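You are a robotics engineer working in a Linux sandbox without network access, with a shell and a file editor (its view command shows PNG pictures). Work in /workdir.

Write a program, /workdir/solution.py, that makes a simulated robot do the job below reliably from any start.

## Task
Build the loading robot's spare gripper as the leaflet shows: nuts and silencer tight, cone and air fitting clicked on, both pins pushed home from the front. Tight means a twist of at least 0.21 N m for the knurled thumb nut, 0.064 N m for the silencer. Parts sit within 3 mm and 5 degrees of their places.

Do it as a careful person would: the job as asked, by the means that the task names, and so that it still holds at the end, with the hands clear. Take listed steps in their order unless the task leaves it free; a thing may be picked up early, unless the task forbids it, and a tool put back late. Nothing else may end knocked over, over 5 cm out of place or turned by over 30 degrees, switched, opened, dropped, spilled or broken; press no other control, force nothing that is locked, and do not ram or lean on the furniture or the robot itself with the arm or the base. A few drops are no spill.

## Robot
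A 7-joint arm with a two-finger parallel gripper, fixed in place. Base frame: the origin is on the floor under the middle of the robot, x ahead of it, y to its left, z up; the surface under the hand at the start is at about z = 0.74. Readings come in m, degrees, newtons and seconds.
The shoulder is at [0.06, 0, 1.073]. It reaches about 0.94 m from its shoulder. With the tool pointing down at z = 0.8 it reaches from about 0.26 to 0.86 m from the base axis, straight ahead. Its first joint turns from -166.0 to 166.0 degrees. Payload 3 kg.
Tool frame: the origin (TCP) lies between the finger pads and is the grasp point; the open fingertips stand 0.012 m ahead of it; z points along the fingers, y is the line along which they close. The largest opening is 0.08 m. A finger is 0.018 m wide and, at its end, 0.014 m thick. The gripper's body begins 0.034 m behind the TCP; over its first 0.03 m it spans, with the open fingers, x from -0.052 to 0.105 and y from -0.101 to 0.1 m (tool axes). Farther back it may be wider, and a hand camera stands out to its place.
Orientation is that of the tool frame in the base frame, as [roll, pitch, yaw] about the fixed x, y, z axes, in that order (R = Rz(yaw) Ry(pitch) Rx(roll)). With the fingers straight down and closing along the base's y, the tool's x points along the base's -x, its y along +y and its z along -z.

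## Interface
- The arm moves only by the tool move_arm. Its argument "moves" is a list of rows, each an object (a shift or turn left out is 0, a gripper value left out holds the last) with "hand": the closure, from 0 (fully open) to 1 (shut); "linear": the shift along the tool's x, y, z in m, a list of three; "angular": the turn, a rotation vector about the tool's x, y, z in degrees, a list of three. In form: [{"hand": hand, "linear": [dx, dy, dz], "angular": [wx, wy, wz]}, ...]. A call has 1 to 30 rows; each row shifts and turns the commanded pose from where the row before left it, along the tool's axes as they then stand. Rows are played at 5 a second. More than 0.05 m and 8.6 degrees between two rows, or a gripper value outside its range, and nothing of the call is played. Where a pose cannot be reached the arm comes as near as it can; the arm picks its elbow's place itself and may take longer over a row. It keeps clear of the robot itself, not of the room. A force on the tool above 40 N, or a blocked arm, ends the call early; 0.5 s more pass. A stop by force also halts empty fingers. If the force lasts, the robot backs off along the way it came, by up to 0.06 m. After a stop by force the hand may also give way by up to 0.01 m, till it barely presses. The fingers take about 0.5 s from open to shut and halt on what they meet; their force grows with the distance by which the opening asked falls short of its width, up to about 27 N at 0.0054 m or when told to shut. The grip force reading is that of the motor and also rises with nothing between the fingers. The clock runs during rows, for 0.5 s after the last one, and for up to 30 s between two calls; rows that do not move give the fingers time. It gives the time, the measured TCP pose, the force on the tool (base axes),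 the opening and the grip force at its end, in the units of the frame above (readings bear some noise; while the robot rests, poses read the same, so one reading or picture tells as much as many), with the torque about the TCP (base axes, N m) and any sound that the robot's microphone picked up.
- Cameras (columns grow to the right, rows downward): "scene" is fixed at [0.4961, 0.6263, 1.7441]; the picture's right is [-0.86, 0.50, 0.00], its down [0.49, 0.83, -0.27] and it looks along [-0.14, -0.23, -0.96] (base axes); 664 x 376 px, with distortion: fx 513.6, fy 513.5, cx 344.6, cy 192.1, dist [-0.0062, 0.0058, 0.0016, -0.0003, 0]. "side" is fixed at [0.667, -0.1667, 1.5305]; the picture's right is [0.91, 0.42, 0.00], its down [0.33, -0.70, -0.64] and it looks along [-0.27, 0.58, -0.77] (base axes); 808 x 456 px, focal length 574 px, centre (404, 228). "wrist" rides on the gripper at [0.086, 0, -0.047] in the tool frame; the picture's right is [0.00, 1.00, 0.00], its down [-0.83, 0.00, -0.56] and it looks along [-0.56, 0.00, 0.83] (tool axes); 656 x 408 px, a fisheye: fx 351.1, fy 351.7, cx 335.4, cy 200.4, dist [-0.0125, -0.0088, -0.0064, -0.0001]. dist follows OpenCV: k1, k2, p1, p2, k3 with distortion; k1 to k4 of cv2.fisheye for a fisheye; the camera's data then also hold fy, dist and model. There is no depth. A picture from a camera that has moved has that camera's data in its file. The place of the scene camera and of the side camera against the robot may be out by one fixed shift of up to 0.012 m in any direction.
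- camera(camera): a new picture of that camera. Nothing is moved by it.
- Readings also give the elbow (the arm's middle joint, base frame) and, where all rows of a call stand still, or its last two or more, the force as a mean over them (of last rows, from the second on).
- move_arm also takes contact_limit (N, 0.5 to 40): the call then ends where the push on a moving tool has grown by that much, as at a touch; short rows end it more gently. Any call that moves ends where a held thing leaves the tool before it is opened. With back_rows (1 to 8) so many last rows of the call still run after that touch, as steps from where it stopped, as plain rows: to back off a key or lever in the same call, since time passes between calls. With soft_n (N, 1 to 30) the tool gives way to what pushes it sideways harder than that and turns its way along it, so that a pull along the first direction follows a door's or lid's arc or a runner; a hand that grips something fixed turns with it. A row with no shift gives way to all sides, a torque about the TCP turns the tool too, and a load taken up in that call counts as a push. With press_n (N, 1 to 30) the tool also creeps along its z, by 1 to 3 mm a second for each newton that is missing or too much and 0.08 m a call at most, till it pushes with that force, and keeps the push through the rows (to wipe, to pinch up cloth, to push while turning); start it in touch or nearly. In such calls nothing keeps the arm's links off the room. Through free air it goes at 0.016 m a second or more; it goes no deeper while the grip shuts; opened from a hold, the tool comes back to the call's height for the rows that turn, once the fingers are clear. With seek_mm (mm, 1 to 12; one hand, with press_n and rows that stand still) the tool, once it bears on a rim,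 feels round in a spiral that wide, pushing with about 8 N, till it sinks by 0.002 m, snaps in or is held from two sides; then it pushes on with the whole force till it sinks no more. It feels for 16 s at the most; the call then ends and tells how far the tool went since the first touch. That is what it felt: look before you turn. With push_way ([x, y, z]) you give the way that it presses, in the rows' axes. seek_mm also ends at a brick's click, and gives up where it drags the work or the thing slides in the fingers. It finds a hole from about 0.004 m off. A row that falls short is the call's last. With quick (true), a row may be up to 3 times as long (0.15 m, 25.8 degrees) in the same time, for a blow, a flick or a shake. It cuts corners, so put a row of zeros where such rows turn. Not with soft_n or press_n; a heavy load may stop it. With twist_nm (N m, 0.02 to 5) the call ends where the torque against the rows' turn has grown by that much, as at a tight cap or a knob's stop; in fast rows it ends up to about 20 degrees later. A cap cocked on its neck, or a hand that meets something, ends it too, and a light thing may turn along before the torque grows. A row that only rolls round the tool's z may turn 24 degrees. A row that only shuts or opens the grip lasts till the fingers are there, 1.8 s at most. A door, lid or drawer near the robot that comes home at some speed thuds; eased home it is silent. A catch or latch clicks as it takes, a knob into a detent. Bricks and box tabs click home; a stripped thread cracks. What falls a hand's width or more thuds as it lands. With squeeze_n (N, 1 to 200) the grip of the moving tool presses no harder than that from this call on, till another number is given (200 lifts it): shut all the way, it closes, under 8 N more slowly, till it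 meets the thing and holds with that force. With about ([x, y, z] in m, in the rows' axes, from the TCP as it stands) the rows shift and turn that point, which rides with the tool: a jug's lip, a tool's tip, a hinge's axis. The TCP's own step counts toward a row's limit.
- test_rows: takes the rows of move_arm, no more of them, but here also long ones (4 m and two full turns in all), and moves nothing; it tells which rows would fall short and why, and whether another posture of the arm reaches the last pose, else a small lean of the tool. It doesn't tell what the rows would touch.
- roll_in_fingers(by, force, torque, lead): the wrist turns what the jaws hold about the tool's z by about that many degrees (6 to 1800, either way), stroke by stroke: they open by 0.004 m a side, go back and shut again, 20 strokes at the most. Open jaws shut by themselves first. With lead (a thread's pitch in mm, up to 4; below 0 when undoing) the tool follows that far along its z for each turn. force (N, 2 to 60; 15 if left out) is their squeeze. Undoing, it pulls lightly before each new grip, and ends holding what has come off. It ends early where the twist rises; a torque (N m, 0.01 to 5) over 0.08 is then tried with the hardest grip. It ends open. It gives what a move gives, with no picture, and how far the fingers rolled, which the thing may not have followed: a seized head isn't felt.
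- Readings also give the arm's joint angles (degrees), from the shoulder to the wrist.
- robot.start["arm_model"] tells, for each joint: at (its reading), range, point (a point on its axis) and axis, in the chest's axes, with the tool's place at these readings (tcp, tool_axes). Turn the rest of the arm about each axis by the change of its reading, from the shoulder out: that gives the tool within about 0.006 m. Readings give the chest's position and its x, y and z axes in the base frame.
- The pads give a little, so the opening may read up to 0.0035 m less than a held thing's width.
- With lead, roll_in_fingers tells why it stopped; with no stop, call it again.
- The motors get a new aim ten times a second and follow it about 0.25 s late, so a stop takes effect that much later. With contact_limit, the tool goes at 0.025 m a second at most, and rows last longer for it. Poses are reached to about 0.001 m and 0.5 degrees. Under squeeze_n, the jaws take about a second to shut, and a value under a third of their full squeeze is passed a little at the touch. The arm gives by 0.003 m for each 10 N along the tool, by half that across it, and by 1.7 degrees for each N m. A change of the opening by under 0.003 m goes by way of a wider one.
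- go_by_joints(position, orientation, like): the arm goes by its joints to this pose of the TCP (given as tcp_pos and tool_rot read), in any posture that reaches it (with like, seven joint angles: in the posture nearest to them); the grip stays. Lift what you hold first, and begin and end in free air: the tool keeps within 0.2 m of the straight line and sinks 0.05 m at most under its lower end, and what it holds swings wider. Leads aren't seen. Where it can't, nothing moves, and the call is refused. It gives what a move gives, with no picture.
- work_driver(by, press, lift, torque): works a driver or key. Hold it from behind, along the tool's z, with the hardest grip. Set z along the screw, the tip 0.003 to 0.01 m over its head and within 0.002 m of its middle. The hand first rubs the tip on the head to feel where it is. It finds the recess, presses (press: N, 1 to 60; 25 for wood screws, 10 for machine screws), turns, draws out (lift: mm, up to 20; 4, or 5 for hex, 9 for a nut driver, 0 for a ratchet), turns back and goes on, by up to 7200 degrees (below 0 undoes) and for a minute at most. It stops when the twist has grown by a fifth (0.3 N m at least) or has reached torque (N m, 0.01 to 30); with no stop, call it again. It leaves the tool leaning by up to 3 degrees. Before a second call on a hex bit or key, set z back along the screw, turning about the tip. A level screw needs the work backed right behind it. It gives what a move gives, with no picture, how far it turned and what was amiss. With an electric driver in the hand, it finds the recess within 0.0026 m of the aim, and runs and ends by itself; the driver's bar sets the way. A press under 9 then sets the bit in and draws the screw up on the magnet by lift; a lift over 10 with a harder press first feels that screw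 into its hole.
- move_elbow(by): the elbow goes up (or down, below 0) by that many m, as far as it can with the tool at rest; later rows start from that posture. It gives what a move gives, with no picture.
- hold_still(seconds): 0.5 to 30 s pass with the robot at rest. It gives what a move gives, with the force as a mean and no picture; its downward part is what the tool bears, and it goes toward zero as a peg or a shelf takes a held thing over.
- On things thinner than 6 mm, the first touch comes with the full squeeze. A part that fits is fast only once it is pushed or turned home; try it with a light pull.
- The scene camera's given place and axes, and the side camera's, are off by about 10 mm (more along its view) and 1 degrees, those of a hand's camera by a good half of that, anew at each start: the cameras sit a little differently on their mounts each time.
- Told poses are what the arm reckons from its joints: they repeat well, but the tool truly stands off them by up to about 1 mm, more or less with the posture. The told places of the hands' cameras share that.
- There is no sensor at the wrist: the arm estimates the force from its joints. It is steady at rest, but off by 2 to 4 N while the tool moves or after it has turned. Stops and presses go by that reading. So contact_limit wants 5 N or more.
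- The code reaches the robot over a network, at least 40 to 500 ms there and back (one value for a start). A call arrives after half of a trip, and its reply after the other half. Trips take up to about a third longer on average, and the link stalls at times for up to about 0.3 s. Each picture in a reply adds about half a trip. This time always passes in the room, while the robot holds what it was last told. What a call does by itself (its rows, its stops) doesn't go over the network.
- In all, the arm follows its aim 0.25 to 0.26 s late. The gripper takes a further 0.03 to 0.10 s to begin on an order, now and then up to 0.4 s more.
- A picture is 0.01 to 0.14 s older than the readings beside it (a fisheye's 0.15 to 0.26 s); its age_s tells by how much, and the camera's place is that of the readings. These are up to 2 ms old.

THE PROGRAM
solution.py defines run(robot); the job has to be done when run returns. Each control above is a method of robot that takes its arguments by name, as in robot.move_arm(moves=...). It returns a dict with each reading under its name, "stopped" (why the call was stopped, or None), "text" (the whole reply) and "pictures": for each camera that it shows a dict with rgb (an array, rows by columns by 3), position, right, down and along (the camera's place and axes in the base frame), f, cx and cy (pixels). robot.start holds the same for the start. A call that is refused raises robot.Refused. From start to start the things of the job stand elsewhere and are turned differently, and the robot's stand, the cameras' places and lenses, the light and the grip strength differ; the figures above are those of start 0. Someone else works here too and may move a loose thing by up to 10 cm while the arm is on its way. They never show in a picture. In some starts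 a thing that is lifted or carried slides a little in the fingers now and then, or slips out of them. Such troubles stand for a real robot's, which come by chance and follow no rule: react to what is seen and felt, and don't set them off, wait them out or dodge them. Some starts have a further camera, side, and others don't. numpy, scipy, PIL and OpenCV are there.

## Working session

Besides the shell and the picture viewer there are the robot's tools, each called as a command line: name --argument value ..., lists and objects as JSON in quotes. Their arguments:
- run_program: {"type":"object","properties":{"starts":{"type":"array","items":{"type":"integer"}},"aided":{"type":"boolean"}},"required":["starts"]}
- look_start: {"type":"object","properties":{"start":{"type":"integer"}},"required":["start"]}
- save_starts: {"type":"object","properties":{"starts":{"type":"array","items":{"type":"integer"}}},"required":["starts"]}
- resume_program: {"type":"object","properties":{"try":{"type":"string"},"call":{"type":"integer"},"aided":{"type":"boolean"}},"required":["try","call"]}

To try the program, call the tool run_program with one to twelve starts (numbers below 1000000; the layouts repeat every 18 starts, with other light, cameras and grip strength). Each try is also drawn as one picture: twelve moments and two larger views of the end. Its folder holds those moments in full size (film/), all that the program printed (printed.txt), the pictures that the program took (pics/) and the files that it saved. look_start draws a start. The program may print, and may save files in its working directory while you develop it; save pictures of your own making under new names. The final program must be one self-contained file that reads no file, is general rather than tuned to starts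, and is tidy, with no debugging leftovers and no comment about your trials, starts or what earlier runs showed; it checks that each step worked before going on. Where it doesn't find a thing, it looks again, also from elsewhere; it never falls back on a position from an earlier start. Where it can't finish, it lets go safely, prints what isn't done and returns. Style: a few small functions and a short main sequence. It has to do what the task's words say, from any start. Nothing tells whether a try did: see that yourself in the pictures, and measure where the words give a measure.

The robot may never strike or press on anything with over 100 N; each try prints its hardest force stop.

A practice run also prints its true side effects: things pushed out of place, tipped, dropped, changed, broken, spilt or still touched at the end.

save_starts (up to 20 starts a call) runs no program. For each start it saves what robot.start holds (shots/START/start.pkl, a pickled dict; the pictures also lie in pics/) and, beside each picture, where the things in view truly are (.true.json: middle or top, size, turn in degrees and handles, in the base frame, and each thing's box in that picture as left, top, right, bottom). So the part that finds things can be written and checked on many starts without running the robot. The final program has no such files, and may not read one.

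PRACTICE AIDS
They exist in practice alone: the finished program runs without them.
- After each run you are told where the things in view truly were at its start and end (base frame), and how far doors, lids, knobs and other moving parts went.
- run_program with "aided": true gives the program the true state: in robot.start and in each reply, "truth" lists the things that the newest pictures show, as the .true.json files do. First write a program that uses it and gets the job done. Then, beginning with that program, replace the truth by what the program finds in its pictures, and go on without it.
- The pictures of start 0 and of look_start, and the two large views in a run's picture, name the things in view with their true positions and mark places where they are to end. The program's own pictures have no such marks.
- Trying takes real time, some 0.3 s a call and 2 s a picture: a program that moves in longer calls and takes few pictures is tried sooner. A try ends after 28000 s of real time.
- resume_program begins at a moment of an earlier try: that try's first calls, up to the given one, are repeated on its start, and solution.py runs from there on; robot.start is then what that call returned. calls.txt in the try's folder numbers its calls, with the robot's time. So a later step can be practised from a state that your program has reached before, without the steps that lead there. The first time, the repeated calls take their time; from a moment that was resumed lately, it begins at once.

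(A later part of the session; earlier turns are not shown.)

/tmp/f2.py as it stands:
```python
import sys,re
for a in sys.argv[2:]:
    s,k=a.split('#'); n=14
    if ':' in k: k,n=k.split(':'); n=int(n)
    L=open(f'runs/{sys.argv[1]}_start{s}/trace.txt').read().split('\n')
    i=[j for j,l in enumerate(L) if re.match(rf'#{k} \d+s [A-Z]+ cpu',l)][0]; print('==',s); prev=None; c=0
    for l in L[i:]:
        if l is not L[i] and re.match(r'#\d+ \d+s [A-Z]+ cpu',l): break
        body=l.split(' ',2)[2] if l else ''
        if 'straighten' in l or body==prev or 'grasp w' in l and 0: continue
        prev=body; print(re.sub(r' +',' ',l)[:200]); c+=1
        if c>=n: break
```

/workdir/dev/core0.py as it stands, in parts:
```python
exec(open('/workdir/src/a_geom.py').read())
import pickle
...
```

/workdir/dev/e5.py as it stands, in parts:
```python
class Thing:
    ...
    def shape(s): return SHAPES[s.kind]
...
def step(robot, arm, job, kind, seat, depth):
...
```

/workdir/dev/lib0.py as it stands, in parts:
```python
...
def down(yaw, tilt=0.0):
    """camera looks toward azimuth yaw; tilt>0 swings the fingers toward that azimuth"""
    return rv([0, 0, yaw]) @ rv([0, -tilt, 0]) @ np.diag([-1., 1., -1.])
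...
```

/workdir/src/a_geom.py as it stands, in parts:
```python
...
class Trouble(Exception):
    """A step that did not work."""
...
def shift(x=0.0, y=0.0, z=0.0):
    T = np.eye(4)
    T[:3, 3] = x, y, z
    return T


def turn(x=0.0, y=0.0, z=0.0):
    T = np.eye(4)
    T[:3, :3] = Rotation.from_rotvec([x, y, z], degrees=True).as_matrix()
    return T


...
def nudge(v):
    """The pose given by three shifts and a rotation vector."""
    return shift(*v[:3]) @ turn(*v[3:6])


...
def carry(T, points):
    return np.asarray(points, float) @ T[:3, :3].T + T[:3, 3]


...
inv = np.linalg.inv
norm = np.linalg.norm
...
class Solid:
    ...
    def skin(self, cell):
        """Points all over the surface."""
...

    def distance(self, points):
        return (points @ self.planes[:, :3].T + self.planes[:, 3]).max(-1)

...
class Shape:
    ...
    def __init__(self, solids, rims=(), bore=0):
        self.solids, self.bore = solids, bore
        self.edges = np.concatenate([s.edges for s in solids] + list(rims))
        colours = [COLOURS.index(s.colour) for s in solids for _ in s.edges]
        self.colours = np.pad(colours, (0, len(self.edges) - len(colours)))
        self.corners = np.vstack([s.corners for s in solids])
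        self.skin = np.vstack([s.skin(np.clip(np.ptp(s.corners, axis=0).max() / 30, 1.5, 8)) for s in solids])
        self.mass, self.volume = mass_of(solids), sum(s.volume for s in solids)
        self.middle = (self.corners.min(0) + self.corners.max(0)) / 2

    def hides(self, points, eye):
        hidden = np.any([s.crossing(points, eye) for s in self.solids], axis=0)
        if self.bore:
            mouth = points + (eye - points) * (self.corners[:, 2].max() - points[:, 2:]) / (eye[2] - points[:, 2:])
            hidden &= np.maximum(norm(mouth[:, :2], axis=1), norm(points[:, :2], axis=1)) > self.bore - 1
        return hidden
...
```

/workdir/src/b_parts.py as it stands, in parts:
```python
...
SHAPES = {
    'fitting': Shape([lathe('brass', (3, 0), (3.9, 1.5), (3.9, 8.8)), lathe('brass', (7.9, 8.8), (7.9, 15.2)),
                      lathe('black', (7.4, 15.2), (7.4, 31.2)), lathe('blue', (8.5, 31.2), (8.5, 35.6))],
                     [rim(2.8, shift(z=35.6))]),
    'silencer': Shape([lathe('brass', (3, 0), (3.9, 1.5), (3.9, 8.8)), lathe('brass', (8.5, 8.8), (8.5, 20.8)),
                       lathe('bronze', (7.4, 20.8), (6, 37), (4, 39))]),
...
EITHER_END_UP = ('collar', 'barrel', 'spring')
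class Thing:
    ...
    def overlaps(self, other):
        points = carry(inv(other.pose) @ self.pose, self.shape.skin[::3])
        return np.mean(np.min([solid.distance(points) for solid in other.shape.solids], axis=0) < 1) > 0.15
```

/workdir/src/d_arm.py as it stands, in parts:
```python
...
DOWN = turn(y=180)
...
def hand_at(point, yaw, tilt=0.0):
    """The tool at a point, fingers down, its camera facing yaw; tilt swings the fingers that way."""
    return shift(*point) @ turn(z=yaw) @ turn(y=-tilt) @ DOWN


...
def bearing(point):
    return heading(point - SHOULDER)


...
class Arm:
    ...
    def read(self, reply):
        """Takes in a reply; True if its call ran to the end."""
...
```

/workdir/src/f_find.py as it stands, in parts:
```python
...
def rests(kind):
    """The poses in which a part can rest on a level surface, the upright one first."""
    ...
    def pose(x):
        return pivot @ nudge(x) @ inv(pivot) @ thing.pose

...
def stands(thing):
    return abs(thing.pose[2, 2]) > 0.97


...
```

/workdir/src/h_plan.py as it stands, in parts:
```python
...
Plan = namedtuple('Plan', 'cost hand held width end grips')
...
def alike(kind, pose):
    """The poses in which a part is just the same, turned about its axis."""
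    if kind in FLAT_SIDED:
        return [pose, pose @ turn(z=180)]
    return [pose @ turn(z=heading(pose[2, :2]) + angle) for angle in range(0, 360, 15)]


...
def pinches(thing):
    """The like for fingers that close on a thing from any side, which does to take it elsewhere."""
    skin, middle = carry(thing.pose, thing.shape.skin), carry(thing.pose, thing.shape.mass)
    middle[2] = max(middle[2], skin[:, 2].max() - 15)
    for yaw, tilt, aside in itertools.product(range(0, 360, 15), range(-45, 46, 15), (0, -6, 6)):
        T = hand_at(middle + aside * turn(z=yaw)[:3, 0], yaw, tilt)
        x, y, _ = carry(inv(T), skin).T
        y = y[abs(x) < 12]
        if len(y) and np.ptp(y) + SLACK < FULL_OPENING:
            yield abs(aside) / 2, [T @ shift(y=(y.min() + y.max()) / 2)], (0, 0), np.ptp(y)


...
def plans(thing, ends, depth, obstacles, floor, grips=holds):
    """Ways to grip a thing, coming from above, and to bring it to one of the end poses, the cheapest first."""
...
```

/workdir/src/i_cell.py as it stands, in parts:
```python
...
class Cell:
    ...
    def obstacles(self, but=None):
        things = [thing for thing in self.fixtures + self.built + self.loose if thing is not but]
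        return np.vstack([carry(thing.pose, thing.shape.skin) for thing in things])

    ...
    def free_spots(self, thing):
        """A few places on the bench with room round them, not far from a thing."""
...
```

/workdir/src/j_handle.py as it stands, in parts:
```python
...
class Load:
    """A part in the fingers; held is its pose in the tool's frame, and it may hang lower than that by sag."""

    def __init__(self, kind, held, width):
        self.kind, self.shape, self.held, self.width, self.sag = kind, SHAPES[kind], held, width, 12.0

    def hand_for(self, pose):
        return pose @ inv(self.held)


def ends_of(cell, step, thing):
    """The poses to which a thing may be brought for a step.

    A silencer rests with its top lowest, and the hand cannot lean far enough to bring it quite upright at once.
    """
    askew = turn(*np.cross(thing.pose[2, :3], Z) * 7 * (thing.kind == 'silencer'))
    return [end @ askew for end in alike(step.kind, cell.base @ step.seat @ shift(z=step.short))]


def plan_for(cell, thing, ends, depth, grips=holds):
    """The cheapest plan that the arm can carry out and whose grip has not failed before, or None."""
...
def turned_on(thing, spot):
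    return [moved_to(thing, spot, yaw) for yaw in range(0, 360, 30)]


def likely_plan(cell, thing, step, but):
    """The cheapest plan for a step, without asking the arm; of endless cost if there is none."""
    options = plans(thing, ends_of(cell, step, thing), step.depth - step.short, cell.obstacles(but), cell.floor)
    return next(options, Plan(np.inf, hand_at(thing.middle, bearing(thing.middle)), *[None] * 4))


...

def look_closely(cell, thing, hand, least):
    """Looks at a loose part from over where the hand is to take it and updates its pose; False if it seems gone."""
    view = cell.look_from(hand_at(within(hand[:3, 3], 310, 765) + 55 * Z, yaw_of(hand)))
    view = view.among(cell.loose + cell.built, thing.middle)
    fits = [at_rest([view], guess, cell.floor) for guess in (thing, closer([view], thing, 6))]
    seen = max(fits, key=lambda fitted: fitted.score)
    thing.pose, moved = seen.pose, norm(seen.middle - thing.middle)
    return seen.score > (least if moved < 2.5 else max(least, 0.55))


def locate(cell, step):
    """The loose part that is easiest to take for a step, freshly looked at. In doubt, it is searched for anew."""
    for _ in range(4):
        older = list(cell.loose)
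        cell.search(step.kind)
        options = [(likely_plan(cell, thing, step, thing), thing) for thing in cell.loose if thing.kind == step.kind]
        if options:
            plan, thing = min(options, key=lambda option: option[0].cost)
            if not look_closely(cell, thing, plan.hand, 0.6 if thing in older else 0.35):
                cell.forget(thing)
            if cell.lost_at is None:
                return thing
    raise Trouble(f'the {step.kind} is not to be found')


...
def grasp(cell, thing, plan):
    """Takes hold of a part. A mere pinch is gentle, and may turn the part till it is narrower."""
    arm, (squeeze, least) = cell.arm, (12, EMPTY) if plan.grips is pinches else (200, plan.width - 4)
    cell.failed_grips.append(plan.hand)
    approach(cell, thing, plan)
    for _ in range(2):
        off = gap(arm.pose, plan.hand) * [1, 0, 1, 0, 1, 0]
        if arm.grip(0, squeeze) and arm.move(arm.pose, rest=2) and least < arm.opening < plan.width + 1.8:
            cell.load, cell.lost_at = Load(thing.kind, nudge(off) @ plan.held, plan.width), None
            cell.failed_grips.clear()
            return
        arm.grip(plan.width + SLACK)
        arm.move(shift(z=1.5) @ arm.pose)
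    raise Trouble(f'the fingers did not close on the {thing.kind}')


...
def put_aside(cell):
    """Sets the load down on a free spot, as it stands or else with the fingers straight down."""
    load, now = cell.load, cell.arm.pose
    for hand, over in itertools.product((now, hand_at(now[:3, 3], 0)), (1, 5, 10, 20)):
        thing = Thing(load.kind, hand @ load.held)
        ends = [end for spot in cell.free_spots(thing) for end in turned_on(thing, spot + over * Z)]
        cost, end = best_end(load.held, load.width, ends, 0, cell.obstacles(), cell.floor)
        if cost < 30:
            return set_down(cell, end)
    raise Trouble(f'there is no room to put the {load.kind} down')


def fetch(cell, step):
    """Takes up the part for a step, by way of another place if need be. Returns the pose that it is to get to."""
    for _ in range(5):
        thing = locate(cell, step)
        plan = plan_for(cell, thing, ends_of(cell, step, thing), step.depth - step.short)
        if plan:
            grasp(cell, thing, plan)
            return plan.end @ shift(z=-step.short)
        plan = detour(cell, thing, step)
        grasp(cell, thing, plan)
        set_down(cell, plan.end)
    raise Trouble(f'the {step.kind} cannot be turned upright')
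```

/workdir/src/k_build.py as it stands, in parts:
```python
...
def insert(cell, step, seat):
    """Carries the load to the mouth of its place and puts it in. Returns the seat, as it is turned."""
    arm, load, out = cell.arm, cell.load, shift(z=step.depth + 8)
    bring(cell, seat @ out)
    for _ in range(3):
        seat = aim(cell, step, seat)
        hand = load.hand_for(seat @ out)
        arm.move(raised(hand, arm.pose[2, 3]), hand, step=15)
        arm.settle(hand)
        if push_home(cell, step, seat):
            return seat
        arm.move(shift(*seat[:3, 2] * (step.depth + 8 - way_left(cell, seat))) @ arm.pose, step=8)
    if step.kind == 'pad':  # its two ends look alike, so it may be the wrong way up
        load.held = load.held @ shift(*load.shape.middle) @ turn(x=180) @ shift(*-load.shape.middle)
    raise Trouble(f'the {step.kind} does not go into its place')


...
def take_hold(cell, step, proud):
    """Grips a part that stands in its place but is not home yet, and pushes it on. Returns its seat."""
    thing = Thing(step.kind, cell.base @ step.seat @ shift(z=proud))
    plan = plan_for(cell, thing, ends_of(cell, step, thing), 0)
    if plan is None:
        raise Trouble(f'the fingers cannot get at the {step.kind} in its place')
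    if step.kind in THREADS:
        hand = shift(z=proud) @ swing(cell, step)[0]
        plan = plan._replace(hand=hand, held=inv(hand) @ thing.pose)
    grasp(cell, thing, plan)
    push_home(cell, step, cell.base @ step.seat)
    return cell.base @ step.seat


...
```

```bash
cd /workdir; python3 /tmp/f2.py 018 '213#237:40' '222#836:34' '225#332:26' | cut -c1-190
```

```text
== 213
#237 409s BARREL cpu 56
#241 417s look True [0.94, 0.94] moved [ 0.1 -0. -0.2 -0. -0. -16.1] err [-0.4 -0.1 0.2] tilt 0
#242 417s plan holds barrel[-223, 29, -3] 0.96 c0.8 lean 0/0 roll -32/-16 w46.8 at [ 0. -0. 46.]
#248 426s grasp w 46.5 off [-0.3 0.5 -0. -0.1 0.1 -0.1] F [ 1.2 0.1 -0.2] g 29.0
#250 431s ! ['heard: thud']
#251 432s DROP row 11 of 12 [ -0. -1. 161.]
#252 434s >> Trying again: the barrel slipped out of the fingers.
#254 436s inspect None [(0.1, 0.03), (11.5, 0.11), (8.7, 0.08)] err [ 85.4 102.7 46.4] tilt 90
#256 438s inspect -0.6 [(-0.6, 0.8), (1.0, 0.57), (6.8, 0.3)] err [-0.9 0.9 0.4] tilt 0
#264 451s stock 3 ['barrel[-85, -103, -9]z0.0 0.95 err [0.1 0. 0.4] tilt 90'] missing {} []
#266 455s look True [0.9, 0.9] moved [-0.1 -0.3 0.1 -0.4 -0.5 -0.1] err [0.2 0.3 0.5] tilt 90
#266 455s plan holds barrel[-85, -102, -9]z-0.0 0.95 None
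#267 455s plan pinches barrel[-85, -102, -9]z-0.0 0.95 c1.5 lean 0/0 roll -66/-35 w61.680649461968954 at [-0.9 -9. 29. ]
#268 455s plan pinches barrel[-85, -102, -9]z-0.0 0.95 c1.5 lean 0/0 roll -66/-42 w61.680649461968954 at [-0.9 -9. 29. ]
#275 468s grasp w 40.1 off [-0.2 -0.1 0.5 -0. 0. -0.2] F [ 1.3 0.7 -0.2] g 10.1
#275 468s set down at [-233. 22.3 -7.6]
#278 473s regard False 27 [ 0. -0. 0. -0. -0. 0.] 0.32 0.32 err [-1.1 0. -0.8] tilt 90
#282 479s FORGET barrel[-210, 40, -8]z-0.0 1.00 err [ -1.7 -0.3 -23.6] tilt 90
#288 487s stock 3 ['barrel[-209, 39, -9]z0.0 0.97 err [-1.3 0.5 -0.6] tilt 90'] missing {} []
#290 490s look True [0.89, 0.88] moved [-0.3 -0.2 0.3 -0.3 0.2 -0. ] err [-1.4 0.1 -0.5] tilt 90
#290 490s plan holds barrel[-209, 38, -9]z-0.0 0.97 None
#291 490s plan holds barrel[-209, 38, -9]z-0.0 0.97 c4.7 lean 0/0 roll 48/-35 w46.8 at [-0.3 -2.7 30. ]
#292 490s plan holds barrel[-209, 38, -9]z-0.0 0.97 c8.1 lean 0/6 roll 48/-101 w46.8 at [-0.3 -2.7 30. ]
#300 509s grasp w 46.0 off [ 0. 0.8 0.4 0.3 0.1 -0. ] F [-0.3 -0.3 -0.4] g 29.4
#300 509s set down at [-224.5 14.9 -7.4]
#303 515s regard True 27 [-0. 0. -0.1 0. -0.3 0.1] 0.81 0.81 err [-0.3 0.6 0.7] tilt 90
#307 522s FORGET barrel[-210, 40, -8]z-0.0 1.00 err [ -0.3 -0.3 -48.5] tilt 90
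#313 530s stock 3 ['barrel[-212, 43, -9]z-0.0 0.91 err [-0.9 0. -0.6] tilt 90'] missing {} []
#315 534s look True [0.95, 0.94] moved [-0. -0.1 0.2 0.1 0. 0.2] err [-1. -0.2 -0.4] tilt 90
#315 534s plan holds barrel[-212, 43, -9]z-0.0 0.91 None
#316 534s plan holds barrel[-212, 43, -9]z-0.0 0.91 c4.8 lean 0/0 roll -102/-35 w46.8 at [-0.3 -2.7 30. ]
#317 534s plan holds barrel[-212, 43, -9]z-0.0 0.91 c8.4 lean 0/6 roll 78/-102 w46.8 at [-0.3 -2.7 30. ]
#323 551s grasp w 45.8 off [-0.3 -0.2 -0.6 0.1 0.2 -0. ] F [ 1.4 -0. 0.1] g 29.3
#323 551s set down at [-224.6 15. -7.6]
#326 558s regard True 27 [ 0.1 -0. -0.1 -0. 0.2 -0. ] 0.85 0.85 err [-0.7 0.3 0.6] tilt 90
#330 565s FORGET barrel[-210, 40, -8]z-0.0 1.00 err [ -0.3 -0.3 -45.6] tilt 90
#336 573s stock 3 ['barrel[-209, 39, -9]z-0.0 0.91 err [-1.1 0.2 -0.6] tilt 90'] missing {} []
#338 577s look True [0.96, 0.96] moved [-0.2 0. 0.3 0.2 -0.1 0.1] err [-1. -0.1 -0.6] tilt 90
#338 577s plan holds barrel[-209, 39, -9]z0.0 0.91 None
#339 577s plan holds barrel[-209, 39, -9]z0.0 0.91 c4.8 lean 0/0 roll -102/-14 w46.8 at [-0.3 -2.7 30. ]
== 222
#836 1284s BUSH cpu 121
#838 1288s look True [0.88, 0.9] moved [ 0.2 -0.7 0. 0. -0. -7.8] err [ 0.2 -1.2 -0.9] tilt 0
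#839 1288s plan holds bush[-176, 113, -13] 0.95 c2.8 lean 0/0 roll -59/30 w24.6 at [-0. 0. 34.]
#845 1296s grasp w 24.3 off [ 0. 0.2 -0.3 -0.1 0.3 -0. ] F [-1.6 0.9 1.2] g 44.1
#848 1302s DROP row 13 of 14 [ -0. 0. 187.]
#849 1304s >> Trying again: the bush slipped out of the fingers.
#853 1310s inspect None [(-0.2, -0.01), (59.9, 0.17), (50.8, 0.11)] err [ 22.4 -12.7 -34.6] tilt 180
#859 1317s stock 3 [] missing {'bush': 1} [('bush', [-22, 13, 123], 180)]
#877 1342s stock 12 [] missing {'bush': 1} [('bush', [-22, 13, 123], 180)]
#889 1363s strays 36 s ['bush[-22, 12, 122]z-1.0 0.74', 'bush[-22, 12, 122]z-1.0 0.73', 'bush[-22, 12, 122]z-1.0 0.73']
#889 1363s stock 18 ['bush[-22, 12, 122]z-1.0 0.74 err [ 0.1 -0.6 -0.2] tilt 180'] missing {} []
#891 1398s look True [0.65, 0.69] moved [ -1. -0. -0.7 -0.1 0. -22.6] err [ 0.8 -1.4 0.5] tilt 180
#891 1398s plan holds bush[-22, 11, 123]z-1.0 0.74 None
#892 1398s plan pinches bush[-22, 11, 123]z-1.0 0.74 c1.6 lean 0/0 roll -14/-26 w24.65207970714681 at [-0. 0. 14.3]
#899 1408s grasp w 24.3 off [ 0.1 -0.1 -0.4 0.1 -0. -0.1] F [-0.1 -0.3 0.3] g 10.1
#899 1408s set down at [ -75.1 -170. 6.5]
#902 1412s regard True 27 [ 0.4 -0.1 -0.4 -0.1 -0.1 -0. ] 0.77 0.78 err [ 1.3 -1.6 1.3] tilt 180
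#907 1418s FORGET bush[-75, -170, -12]z-1.0 1.00 err [ 1.8 -1. -22.8] tilt 180
#913 1426s stock 3 ['bush[-76, -168, -13]z-1.0 0.89 err [-0.3 -0.9 -0.9] tilt 180'] missing {} []
#915 1430s look True [0.83, 0.81] moved [-0.4 0.2 0. -0. 0. 0.2] err [-0.2 -0.4 -0.9] tilt 180
#915 1430s plan holds bush[-76, -168, -13]z-1.0 0.89 None
#916 1430s plan holds bush[-76, -168, -13]z-1.0 0.89 c3.7 lean 0/0 roll -22/-22 w24.6 at [ 0. 0. 20.3]
#916 1430s plan holds bush[-76, -168, -13]z-1.0 0.89 None
#917 1430s plan holds bush[-76, -168, -13]z-1.0 0.89 c23.9 lean 55/35 roll 23/-117 w24.6 at [ 0. 0. 14.]
#923 1465s grasp w 24.3 off [-0.5 0. -0.2 -0.3 0.1 0.4] F [-0.2 1.3 2. ] g 44.4
#923 1465s set down at [ -88.6 -182.8 -9.8]
#926 1471s regard True 27 [ 2.6 -0.1 -1.4 -0. 2.5 -0.1] 0.74 0.74 err [-1. -0.8 -0.7] tilt 90
#930 1477s FORGET bush[-75, -170, -10]z0.0 1.00 err [ 0.4 0.4 -20.4] tilt 90
#931 1479s ! ['out of reach, approached as far as the arm can: row 4 (row 4: joint 1, 7 at its end (1 is at the shoulder); short by 0.038 m and 0.0 degrees)']
#938 1490s stock 3 ['bush[-62, -167, -20]z0.0 0.83 err [ 0.3 -1.2 -0.4] tilt 90'] missing {} []
#940 1493s look True [0.89, 0.89] moved [-0.1 -0.3 0.6 -0.3 -0.2 0. ] err [ 0.5 -0.6 -0.3] tilt 90
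#940 1493s plan holds bush[-62, -167, -20]z-0.0 0.83 None
#941 1493s plan holds bush[-62, -167, -20]z-0.0 0.83 c2.3 lean 0/0 roll -112/-26 w24.6 at [ 1.3 -2.4 34. ]
#941 1493s plan holds bush[-62, -167, -20]z-0.0 0.83 None
== 225
#332 620s PISTON cpu 136
#334 623s look True [0.77, 0.78] moved [ 0.6 0. -0. -0. -0. -0.1] err [ 0.8 0.5 -0.3] tilt 0
#335 623s plan holds piston[-78, 135, 24] 0.78 c0.9 lean 0/0 roll -31/-20 w11.8 at [ 0. 0. 99.]
#342 634s grasp w 11.6 off [ 0.1 -0.1 0.3 -0.2 0.2 0.4] F [-0.8 -0.2 0.3] g 38.7
#345 640s DROP row 8 of 10 [ -0. -0. 189.]
#346 641s >> Trying again: the piston slipped out of the fingers.
#348 643s inspect None [(0.5, 0.05), (50.2, 0.15), (36.0, 0.12)] err [ 34. -128. 91.] tilt 97
#350 646s inspect 0.1 [(0.1, 0.93), (2.7, 0.51), (7.5, 0.39)] err [ 0.7 -0. 0. ] tilt 0
#356 654s stock 3 [] missing {'piston': 1} [('piston', [-34, 128, -19], 97)]
#378 692s stock 12 [] missing {'piston': 1} [('piston', [-34, 128, -19], 97)]
#392 719s strays 41 s ['piston[-32, 129, -17]z-0.1 0.44', 'piston[-32, 129, -17]z-0.1 0.42', 'piston[-32, 129, -17]z-0.1 0.41']
#392 719s stock 18 ['piston[-34, 128, -19]z-0.1 0.61 err [ 0.4 0. -0.6] tilt 97'] missing {} []
#394 756s look True [0.71, 0.71] moved [-0.2 -0.4 0.6 0.2 0. -0. ] err [-0.3 0.4 -0.6] tilt 97
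#394 756s plan holds piston[-34, 128, -19]z-0.1 0.61 None
#395 756s plan holds piston[-34, 128, -19]z-0.1 0.61 c8.6 lean 3/3 roll 144/-29 w11.8 at [ 1.8 -1. 54.7]
#395 756s plan holds piston[-34, 128, -19]z-0.1 0.61 None
#396 756s plan pinches piston[-34, 128, -19]z-0.1 0.61 c2.1 lean 0/0 roll 97/-28 w59.678110425207024 at [ 9.4 1.7 28. ]
#397 756s plan pinches piston[-34, 128, -19]z-0.1 0.61 c2.1 lean 0/0 roll 97/-21 w59.678110425207024 at [ 9.4 1.7 28. ]
#403 804s grasp w 11.5 off [ 0. 0.1 -0.6 0.1 0.1 -0. ] F [ 0.5 -0.8 -0.4] g 12.8
#403 804s set down at [-217.7 -172.5 -11. ]
#406 809s regard False 27 [ 0. 0. -0. -0. 0. -0.] 0.06 0.09 err [ 5.1 25.6 4.2] tilt 96
#411 817s FORGET piston[-165, -155, -18]z-0.1 1.00 err [ 5.5 24.5 -26.5] tilt 96
#417 826s stock 3 [] missing {'piston': 1} [('piston', [-169, -181, -19], 97)]
#437 859s stock 12 [] missing {'piston': 1} [('piston', [-169, -181, -19], 97)]
#451 885s strays 37 s ['piston[-171, -179, -21]z-0.1 0.34', 'piston[-171, -179, -21]z-0.1 0.34', 'piston[-170, -179, -20]z-0.1 0.32']
#451 885s stock 18 ['piston[-168, -180, -19]z-0.1 0.57 err [ 1.2 0.5 -0.6] tilt 97'] missing {} []
```

```bash
cd /workdir; python3 /tmp/f2.py 018 '222#836:70' | tail -36 | cut -c1-150; cat dev/fake.py | head -90
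```

```text
#942 1493s plan pinches bush[-62, -167, -20]z-0.0 0.83 c1.7 lean 0/0 roll -114/-26 w24.7387430875753 at [ 1.3 -2.4 21. ]
#943 1493s plan pinches bush[-62, -167, -20]z-0.0 0.83 c1.9 lean 0/0 roll -99/-101 w29.645396796086516 at [ 1.9 -2.1 21.2]
#949 1535s grasp w 23.9 off [-0. -0.5 -0.5 -0.2 0.2 0. ] F [-0.5 0.8 0.8] g 13.0
#949 1535s set down at [ -88.1 -183.4 -18.6]
#952 1537s regard False 27 [ 0. 0. 0. -0. 0. -0.] 0.22 0.22 err [-0.6 0.3 -0.5] tilt 90
#956 1543s FORGET bush[-75, -170, -19]z-0.0 1.00 err [ -1. 0.4 -23.3] tilt 90
#962 1551s stock 3 ['bush[-74, -171, -20]z0.0 0.73 err [ 0.4 -0.8 -1.4] tilt 90'] missing {} []
#964 1554s look True [0.86, 0.86] moved [-0.8 -0.3 0.4 0. 0.9 -0. ] err [ 0.1 -0.1 -1.3] tilt 90
#964 1554s plan holds bush[-74, -171, -20]z0.0 0.73 None
#965 1554s plan holds bush[-74, -171, -20]z0.0 0.73 c1.4 lean 1/1 roll -100/-22 w24.6 at [ 0.8 -1.6 34. ]
#965 1554s plan holds bush[-74, -171, -20]z0.0 0.73 None
#966 1554s plan pinches bush[-74, -171, -20]z0.0 0.73 c1.8 lean 0/0 roll -116/-26 w29.712827500298943 at [ 0.6 -2.7 21.3]
#967 1554s plan pinches bush[-74, -171, -20]z0.0 0.73 c2.0 lean 0/0 roll -101/-101 w24.65190123526986 at [ 1.3 -2.4 21.1]
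#974 1596s grasp w 23.9 off [-0.5 -0.2 -0.3 0.1 -0.3 0. ] F [-0.2 -0.8 -1.4] g 8.3
#974 1596s set down at [ -84.5 -186.1 -18.9]
#977 1599s regard True 27 [-0.3 -0.1 0.1 0. -1. -0.1] 0.68 0.68 err [ 0.9 0.2 -0.6] tilt 90
#981 1604s FORGET bush[-75, -170, -19]z0.0 1.00 err [ 1.1 -0.3 -23.3] tilt 90
#987 1612s stock 3 ['bush[-75, -170, -20]z0.0 0.88 err [-0.3 -0.7 -0.4] tilt 90'] missing {} []
#989 1616s look True [0.86, 0.86] moved [-0.2 0. 0.6 0.1 0.8 -0. ] err [ 0. -0.2 -0.3] tilt 90
#989 1616s plan holds bush[-75, -170, -20]z0.0 0.88 None
#990 1616s plan holds bush[-75, -170, -20]z0.0 0.88 c1.8 lean 1/1 roll 80/-21 w24.6 at [ 0.8 -1.6 34. ]
#990 1616s plan holds bush[-75, -170, -20]z0.0 0.88 None
#991 1616s plan pinches bush[-75, -170, -20]z0.0 0.88 c1.8 lean 0/0 roll -116/-26 w29.60544862753858 at [ 0.7 -2.7 21.3]
#992 1616s plan pinches bush[-75, -170, -20]z0.0 0.88 c2.0 lean 0/0 roll -101/-101 w24.78398294635474 at [ 1.3 -2.4 21.1]
#999 1658s grasp w 23.9 off [ 0.2 0.5 0.1 -0. -0.1 -0.1] F [ 1. -0.8 1. ] g 8.3
#999 1658s set down at [ -84.6 -186.1 -18.9]
#1002 1660s regard True 27 [ 0.8 -0.2 -1.8 0. -7.9 -0.1] 0.62 0.65 err [ 0.4 -0.2 0.4] tilt 90
#1006 1666s FORGET bush[-75, -170, -19]z0.0 1.00 err [ 1.1 -0.3 -24.3] tilt 90
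#1006 1666s >> Trying again: the bush cannot be turned upright.
#1008 1669s inspect None [(0.8, 0.06), (55.8, 0.16), (28.0, 0.15)] err [ 74.7 169.7 107.4] tilt 90
#1014 1677s stock 3 ['bush[-75, -171, -20]z0.0 0.86 err [-0.2 -0.8 -0.4] tilt 90'] missing {} []
#1016 1681s look True [0.88, 0.88] moved [-0.6 -0.2 0.4 0.3 0.5 -0. ] err [-0.4 -0.3 -0.3] tilt 90
#1016 1681s plan holds bush[-75, -170, -20]z0.0 0.86 None
#1017 1681s plan holds bush[-75, -170, -20]z0.0 0.86 c1.8 lean 1/1 roll 80/-29 w24.6 at [ 0.8 -1.6 34. ]
#1017 1681s plan holds bush[-75, -170, -20]z0.0 0.86 None
#1018 1681s plan pinches bush[-75, -170, -20]z0.0 0.86 c1.8 lean 0/0 roll -116/-26 w29.76024322288083 at [ 0.6 -2.7 21.3]
"""kinematic stand-in for the robot: catches plain errors; pictures are stale"""
import sys; sys.path.insert(0,'/workdir/dev')
exec(open('/workdir/dev/tools.py').read())
s=int(sys.argv[1]); b,L=pickle.load(open(f'/tmp/found{s}.pkl','rb')); pic=raw(RUNS[s],5)['pic']
class Fake:
    class Refused(Exception): pass
    def __init__(f): f.T=hand_at(carry(b,[0,-100,250]),0); f.w=80; f.start=f.rep(); f.n=0; f.t=0
    def rep(f,**k): return dict(tool_rot=Rotation.from_matrix(f.T[:3,:3]).as_euler('xyz',degrees=True),tcp_pos=f.T[:3,3]/1000,gripper_width=f.w/1000,wrist_force=[0,0,0],grip_force=0,**{'joint angles':[0]*7},text='heard: snap',**k)
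    def move_arm(f,moves,**k):
        assert 1<=len(moves)<=30; f.n+=1; f.t+=.9+.2*len(moves)
        for r in moves:
            l,a=np.array(r.get('linear',[0,0,0]))*1000,np.array(r.get('angular',[0,0,0]))
            assert norm(l)<=50 and (norm(a)<=8.6 or norm(a[:2])+norm(l)==0 and abs(a[2])<=24),(l,a)
            f.T=f.T@nudge(np.r_[l,a]*(0.2 if 'twist_nm' in k else 1)); assert abs(wrist_roll(f.T))<160
            if 'hand' in r: f.w=80*(1-r['hand']) if r['hand']<1 else f.w-9
        return f.rep(stopped='twist' if 'twist_nm' in k else None)
    def test_rows(f,moves): assert len(moves)<=30,len(moves); return dict(text='ok')
    def camera(f,camera):
        C=f.T@CAMERA; return dict(pictures=dict(wrist=dict(pic,position=C[:3,3]/1000,right=C[:3,0],down=C[:3,1],along=C[:3,2])))
def init(c,arm):
    c.arm,c.base=arm,b; c.floor=b[2,3]+BENCH; c.load=None; c.lost_at=None; c.asides=itertools.cycle((0,)); c.failed_grips=[]; c.headroom=12; c.built=[Thing('base',b)]; c.fixtures=[Thing(k,T) for k,T,_ in L[:3]]; c.loose=[Thing(k,T) for k,T,_ in L[3:]]
Cell.__init__=init
View.lacks=lambda *a:False
refined=lambda v,t,*a,**k:Thing(t.kind,t.pose,0.8); closer=lambda v,t,b:t
def start_thread(*a): pass
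Cell.check_load=lambda c:None
_sd=set_down
def set_down(c,p):
    print('  set down',c.load.kind,carry(inv(b),p[:3,3]).round(),(inv(b)@p)[:3,2].round(1),'lean',lean(c.arm.pose).round(),'cpu',round(time.process_time())); k=c.load; n=len(c.loose); _sd(c,p); c.lost_at=None; c.loose[n:]=[]; c.loose.append(Thing(k.kind,shift(z=c.floor-carry(p,k.shape.corners)[:,2].min())@p))
_pf=plan_for
def plan_for(c,t,e,d,g=holds):
    p=_pf(c,t,e,d,g)
    if p and not stands(t) and t.kind!='pin' or p and p.cost>17: print('  plan',t.kind,g.__name__,f'c{p.cost:.1f} lean {lean(p.hand):.0f}/{lean(p.end @ inv(p.held)):.0f} at {inv(p.held)[:3, 3].round()}')
    return p
_st=stroke
def stroke(*a,**k):
    r=_st(*a,**k)
    if k and os.environ.get("V"): print(r,a[3])
    return r
r=Fake(); run(r); print(s,'calls',r.n,'t',round(r.t),'cpu',round(time.process_time()))
```

```bash
cd /workdir; python3 - <<'P'
import re
def sub(f,a,b,n=1):
    s=open(f).read(); assert s.count(a)>=1,(f,a); open(f,'w').write(s.replace(a,b) if n==0 else s.replace(a,b,n))
# 1. overlaps by inner points
sub('src/a_geom.py','''    def distance(self, points):
        return (points @ self.planes''','''    def core(self, cell):
        """Points all round, a little under the surface."""
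        middle = self.corners.mean(0)
        return middle + (self.skin(cell) - middle) * np.maximum(1 - 5 / np.ptp(self.corners, axis=0), 0.4)

    def distance(self, points):
        return (points @ self.planes''')
sub('src/a_geom.py','''        self.skin = np.vstack([s.skin(np.clip(np.ptp(s.corners, axis=0).max() / 30, 1.5, 8)) for s in solids])
''','''        cells = [np.clip(np.ptp(s.corners, axis=0).max() / 30, 1.5, 8) for s in solids]
        self.skin = np.vstack([s.skin(cell) for s, cell in zip(solids, cells)])
        self.core = np.vstack([s.core(2 * cell) for s, cell in zip(solids, cells)])
''')
sub('src/a_geom.py','''        self.middle = (self.corners.min(0) + self.corners.max(0)) / 2
''','''        self.middle = (self.corners.min(0) + self.corners.max(0)) / 2
        self.flip = shift(*self.middle) @ turn(x=180) @ shift(*-self.middle)

    def contains(self, points):
        inside = np.min([s.distance(points) for s in self.solids], axis=0) < 0.5
        return inside & (norm(points[:, :2], axis=1) >= self.bore - 1)
''')
sub('src/b_parts.py','''        points = carry(inv(other.pose) @ self.pose, self.shape.skin[::3])
        return np.mean(np.min([solid.distance(points) for solid in other.shape.solids], axis=0) < 1) > 0.15
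''','''        return other.shape.contains(carry(inv(other.pose) @ self.pose, self.shape.core)).mean() > 0.15
''')
P
cat /tmp/t14.py; cat /tmp/t62.py
```

```text
exec(open('dev/tools.py').read())
for s in map(int,sys.argv[1:]):
    b,m,V=survey(s); t0=time.time(); floor=b[2,3]+BENCH
    F=[find_fixture(V[5:],k,b,xs,ys) for k,xs,ys in (('stand',(180,350),(0,150)),('rack',(140,300),(-200,-50)),('leaflet',(-200,200),(80,340)))]
    B=Thing('base',b)
    P=grid(b@shift(z=BENCH),(-480,460),(-270,330),3.0)
    parts=choose(list(resting_parts(V,KIT,P,[B]+F)),{k:9 for k in KIT},[B]); allp=parts; parts=[p for k in KIT for p in [q for q in allp if q.kind==k][:KIT[k]]]; print('  false',[(p.kind,carry(inv(b),p.middle).round().tolist(),round(float(p.score),2)) for p in allp if p not in parts])
    pickle.dump((b,[(t.kind,t.pose,t.score) for t in F+parts]),open(f'/tmp/found{s}.pkl','wb'))
    TT=true_things(s,b); out=[]; errs=[]
    for k,T,t in TT:
        c=np.array(t['centre'])*1000; L=[p for p in parts if p.kind==k]
        p=min(L,key=lambda p:norm(p.middle-c)) if L else None
        if p is None or norm(p.middle-c)>3 or p.score<0.6 or 0: out.append((k,carry(inv(b),c).round().tolist(),t['tilt'],p and ((p.middle-c).round(1).tolist(),round(float(p.score),2),round(float(p.pose[2,2]),2))))
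        elif p: errs.append(norm(p.middle-c))
    sil=[(carry(inv(b),p.middle).round(1).tolist(),round(float(p.pose[2,2]),2),round(float(p.score),2)) for p in parts if p.kind=='silencer']
    print(s,len(parts),'t',round(time.time()-t0),'maxerr',round(max(errs),1),out,flush=True)
exec(open('/workdir/dev/tools.py').read())
run='015_start121'; S=states(run); st=S[677,'inspect']
calls=[int(l.split()[0][1:]) for l in open(f'/workdir/runs/{run}/log.txt') if l.split()[1]=='camera']
V=[picview(run,st,k) for k in calls if 677<=k<=703]; base=st['base']; floor=base[2,3]+BENCH
for v in V: v.blank_plate(base)
A=things(st['built'])+things(st['loose']); F=things(st['fixtures'])
def room(known):
    pts=np.vstack([carry(t.pose,t.shape.skin) for t in known if t.kind!='leaflet']); spots=grid(base@shift(z=BENCH),*WORKPLACE,3.5).reshape(-1,3)
    top=np.maximum(relief(pts)(spots),floor)+45
    return np.vstack([spots[top>floor+z]+z*Z for z in np.arange(2,250,3.5)])
for gone in [None]+A[1:]:
    if sys.argv[1:] and (gone.kind if gone else 'bush') not in sys.argv[1:]: continue
    kind=gone.kind if gone else 'bush'; known=[t for t in A if t is not gone]+F
    t0=time.time(); P=room(known); R=list(stray_parts(V,kind,P,known)); t1=time.time()
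    C=sorted(R,key=lambda t:-t.score)[:3]
    print(kind,len(P),round(t1-t0),'s',[(round(float(t.score),2),(t.middle-gone.middle).round(1).tolist() if gone else carry(inv(base),t.middle).round(1).tolist(),round(float(np.degrees(np.arccos(np.clip(t.pose[:3,2]@(gone.pose[:3,2] if gone else Z),-1,1)))))) for t in C],flush=True)
```

```bash
cd /workdir; cat > /tmp/ed.py <<'P'
def sub(f,a,b):
    f='/workdir/'+f; s=open(f).read(); assert s.count(a)==1,(f,s.count(a),a); open(f,'w').write(s.replace(a,b))
def between_sub(f,a,b,new):
    f='/workdir/'+f; s=open(f).read(); i=s.index(a); j=s.index(b,i); open(f,'w').write(s[:i]+new+s[j:])
P
python3 - <<'P'
exec(open('/tmp/ed.py').read())
between_sub('src/j_handle.py','def likely_plan(','def look_closely(','''def cheapest(cell, thing, pose, ends, depth):
    """The cheapest plan for a thing if it had a pose, without asking the arm; of endless cost if there is none."""
    options = plans(Thing(thing.kind, pose), ends, depth, cell.obstacles(thing), cell.floor)
    return next(options, Plan(np.inf, hand_at(thing.middle, bearing(thing.middle)), *[None] * 4))


def likely_plan(cell, thing, pose, step):
    return cheapest(cell, thing, pose, ends_of(cell, step, pose), step.depth - step.short)


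def level_rest(thing):
    """The pose in which a thing lies on its side, on the same one as now if it does."""
    level = [pose for pose in rests(thing.kind) if abs(pose[2, 2]) < 0.6]
    return min(level, key=lambda pose: abs(abs(pose[2, 0]) - abs(thing.pose[2, 0])))


def handiest(thing, poses, plan_from):
    """Those of the poses from which the next move is easiest, each in all its turns."""
    costs = np.array([plan_from(pose).cost for pose in poses])
    return [end for pose in itertools.compress(poses, costs < costs.min() + 2) for end in alike(thing.kind, pose)]


def better_poses(cell, thing, step, again):
    """Sets of poses on the bench from which a part can be taken for its step, or at least be stood up."""
    level, upright = Thing(thing.kind, level_rest(thing)), Thing(thing.kind, rests(thing.kind)[0])
    choices = [level] if thing.pose[2, 2] < -0.7 else [upright, level] if again or stands(thing) else [level, upright]
    for spot in cell.free_spots(thing):
        for rest in choices:
            yield handiest(thing, turned_on(rest, spot), lambda pose: likely_plan(cell, thing, pose, step))
        standing = [end for pose in turned_on(upright, spot + 5 * Z)[::2] for end in alike(thing.kind, pose)[::2]]
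        yield handiest(thing, turned_on(level, spot), lambda pose: cheapest(cell, thing, pose, standing, 0))


def detour(cell, thing, step, again):
    """A plan to set a part down in a better pose, or else in a freer place, as low as the fingers allow."""
    freer = [turned_on(thing, spot) for spot in cell.free_spots(thing)]
    for grips in (holds, pinches):
        if plan_for(cell, thing, shift(z=10) @ np.vstack(freer), 0, grips):
            choices = better_poses(cell, thing, step, again) if grips is holds else ()
            for ends, over in ((ends, over) for ends in filter(len, itertools.chain(choices, freer))
                               for over in (1, 5, 10)):
                plan = plan_for(cell, thing, shift(z=over) @ ends, 0, grips)
                if plan:
                    return plan
    cell.failed_grips.clear()
    raise Trouble(f'the fingers cannot get at the {thing.kind}')


''')
sub('src/j_handle.py','''def ends_of(cell, step, thing):
    """The poses to which a thing may be brought for a step.
''','''def ends_of(cell, step, pose):
    """The poses to which a part may be brought for a step from a pose.
''')
sub('src/j_handle.py',"np.cross(thing.pose[2, :3], Z) * 7 * (thing.kind == 'silencer')","np.cross(pose[2, :3], Z) * 7 * (step.kind == 'silencer')")
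sub('src/j_handle.py','''        options = [(likely_plan(cell, thing, step, thing), thing) for thing in cell.loose if thing.kind == step.kind]
        if options:
            plan, thing = min(options, key=lambda option: option[0].cost)
''','''        options = [(likely_plan(cell, thing, pose, step), thing, pose)
                   for thing in cell.loose if thing.kind == step.kind for pose in either_way(thing)]
        if options:
            plan, thing, thing.pose = min(options, key=lambda option: option[0].cost)
''')
sub('src/j_handle.py','''def locate(cell, step):''','''def either_way(thing):
    """The thing's pose; for one whose ends are alike, its poses with either end as its top that do not point down."""
    if thing.kind in EITHER_END_UP:
        return [pose for pose in (thing.pose, thing.pose @ thing.shape.flip) if pose[2, 2] > -0.5]
    return [thing.pose]


def locate(cell, step):''')
sub('src/j_handle.py','''    for _ in range(5):
        thing = locate(cell, step)
        plan = plan_for(cell, thing, ends_of(cell, step, thing), step.depth - step.short)''','''    for moves in range(5):
        thing = locate(cell, step)
        plan = plan_for(cell, thing, ends_of(cell, step, thing.pose), step.depth - step.short)''')
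sub('src/j_handle.py','plan = detour(cell, thing, step)','plan = detour(cell, thing, step, again=moves > 0)')
sub('src/k_build.py','ends_of(cell, step, thing), 0)','ends_of(cell, step, thing.pose), 0)')
sub('src/k_build.py','load.held @ shift(*load.shape.middle) @ turn(x=180) @ shift(*-load.shape.middle)','load.held @ load.shape.flip')
# put aside as taken
sub('src/j_handle.py','''    """A part in the fingers; held is its pose in the tool's frame, and it may hang lower than that by sag."""

    def __init__(self, kind, held, width):
        self.kind, self.shape, self.held, self.width, self.sag = kind, SHAPES[kind], held, width, 12.0
''','''    """A part that the hand took at a pose; held is its pose in the tool's frame, and it may hang lower by sag."""

    def __init__(self, kind, taken_at, held, width):
        self.kind, self.shape, self.taken_at = kind, SHAPES[kind], taken_at
        self.held, self.width, self.sag = held, width, 12.0
''')
sub('src/j_handle.py','Load(thing.kind, nudge(off) @ plan.held, plan.width)','Load(thing.kind, plan.hand, nudge(off) @ plan.held, plan.width)')
sub('src/j_handle.py','''    """Sets the load down on a free spot, as it stands or else with the fingers straight down."""
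    load, now = cell.load, cell.arm.pose
    for hand, over in itertools.product((now, hand_at(now[:3, 3], 0)), (1, 5, 10, 20)):''','''    """Sets the load down on a free spot, with the hand leaning as when it took it, or else not at all."""
    load = cell.load
    for hand, over in itertools.product((load.taken_at, DOWN), (1, 5, 10, 20)):''')
sub('src/h_plan.py','yield abs(aside) / 2, [T','yield abs(aside) / 2 + np.ptp(y) / 5, [T')
P
grep -n "likely_plan\|ends_of\|Load(" src/*.py dev/*.py
```

```text
src/j_handle.py:16:def ends_of(cell, step, pose):
src/j_handle.py:52:def likely_plan(cell, thing, pose, step):
src/j_handle.py:53:    return cheapest(cell, thing, pose, ends_of(cell, step, pose), step.depth - step.short)
src/j_handle.py:74:            yield handiest(thing, turned_on(rest, spot), lambda pose: likely_plan(cell, thing, pose, step))
src/j_handle.py:116:        options = [(likely_plan(cell, thing, pose, step), thing, pose)
src/j_handle.py:151:            cell.load, cell.lost_at = Load(thing.kind, plan.hand, nudge(off) @ plan.held, plan.width), None
src/j_handle.py:246:        plan = plan_for(cell, thing, ends_of(cell, step, thing.pose), step.depth - step.short)
src/k_build.py:145:    plan = plan_for(cell, thing, ends_of(cell, step, thing.pose), 0)
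```

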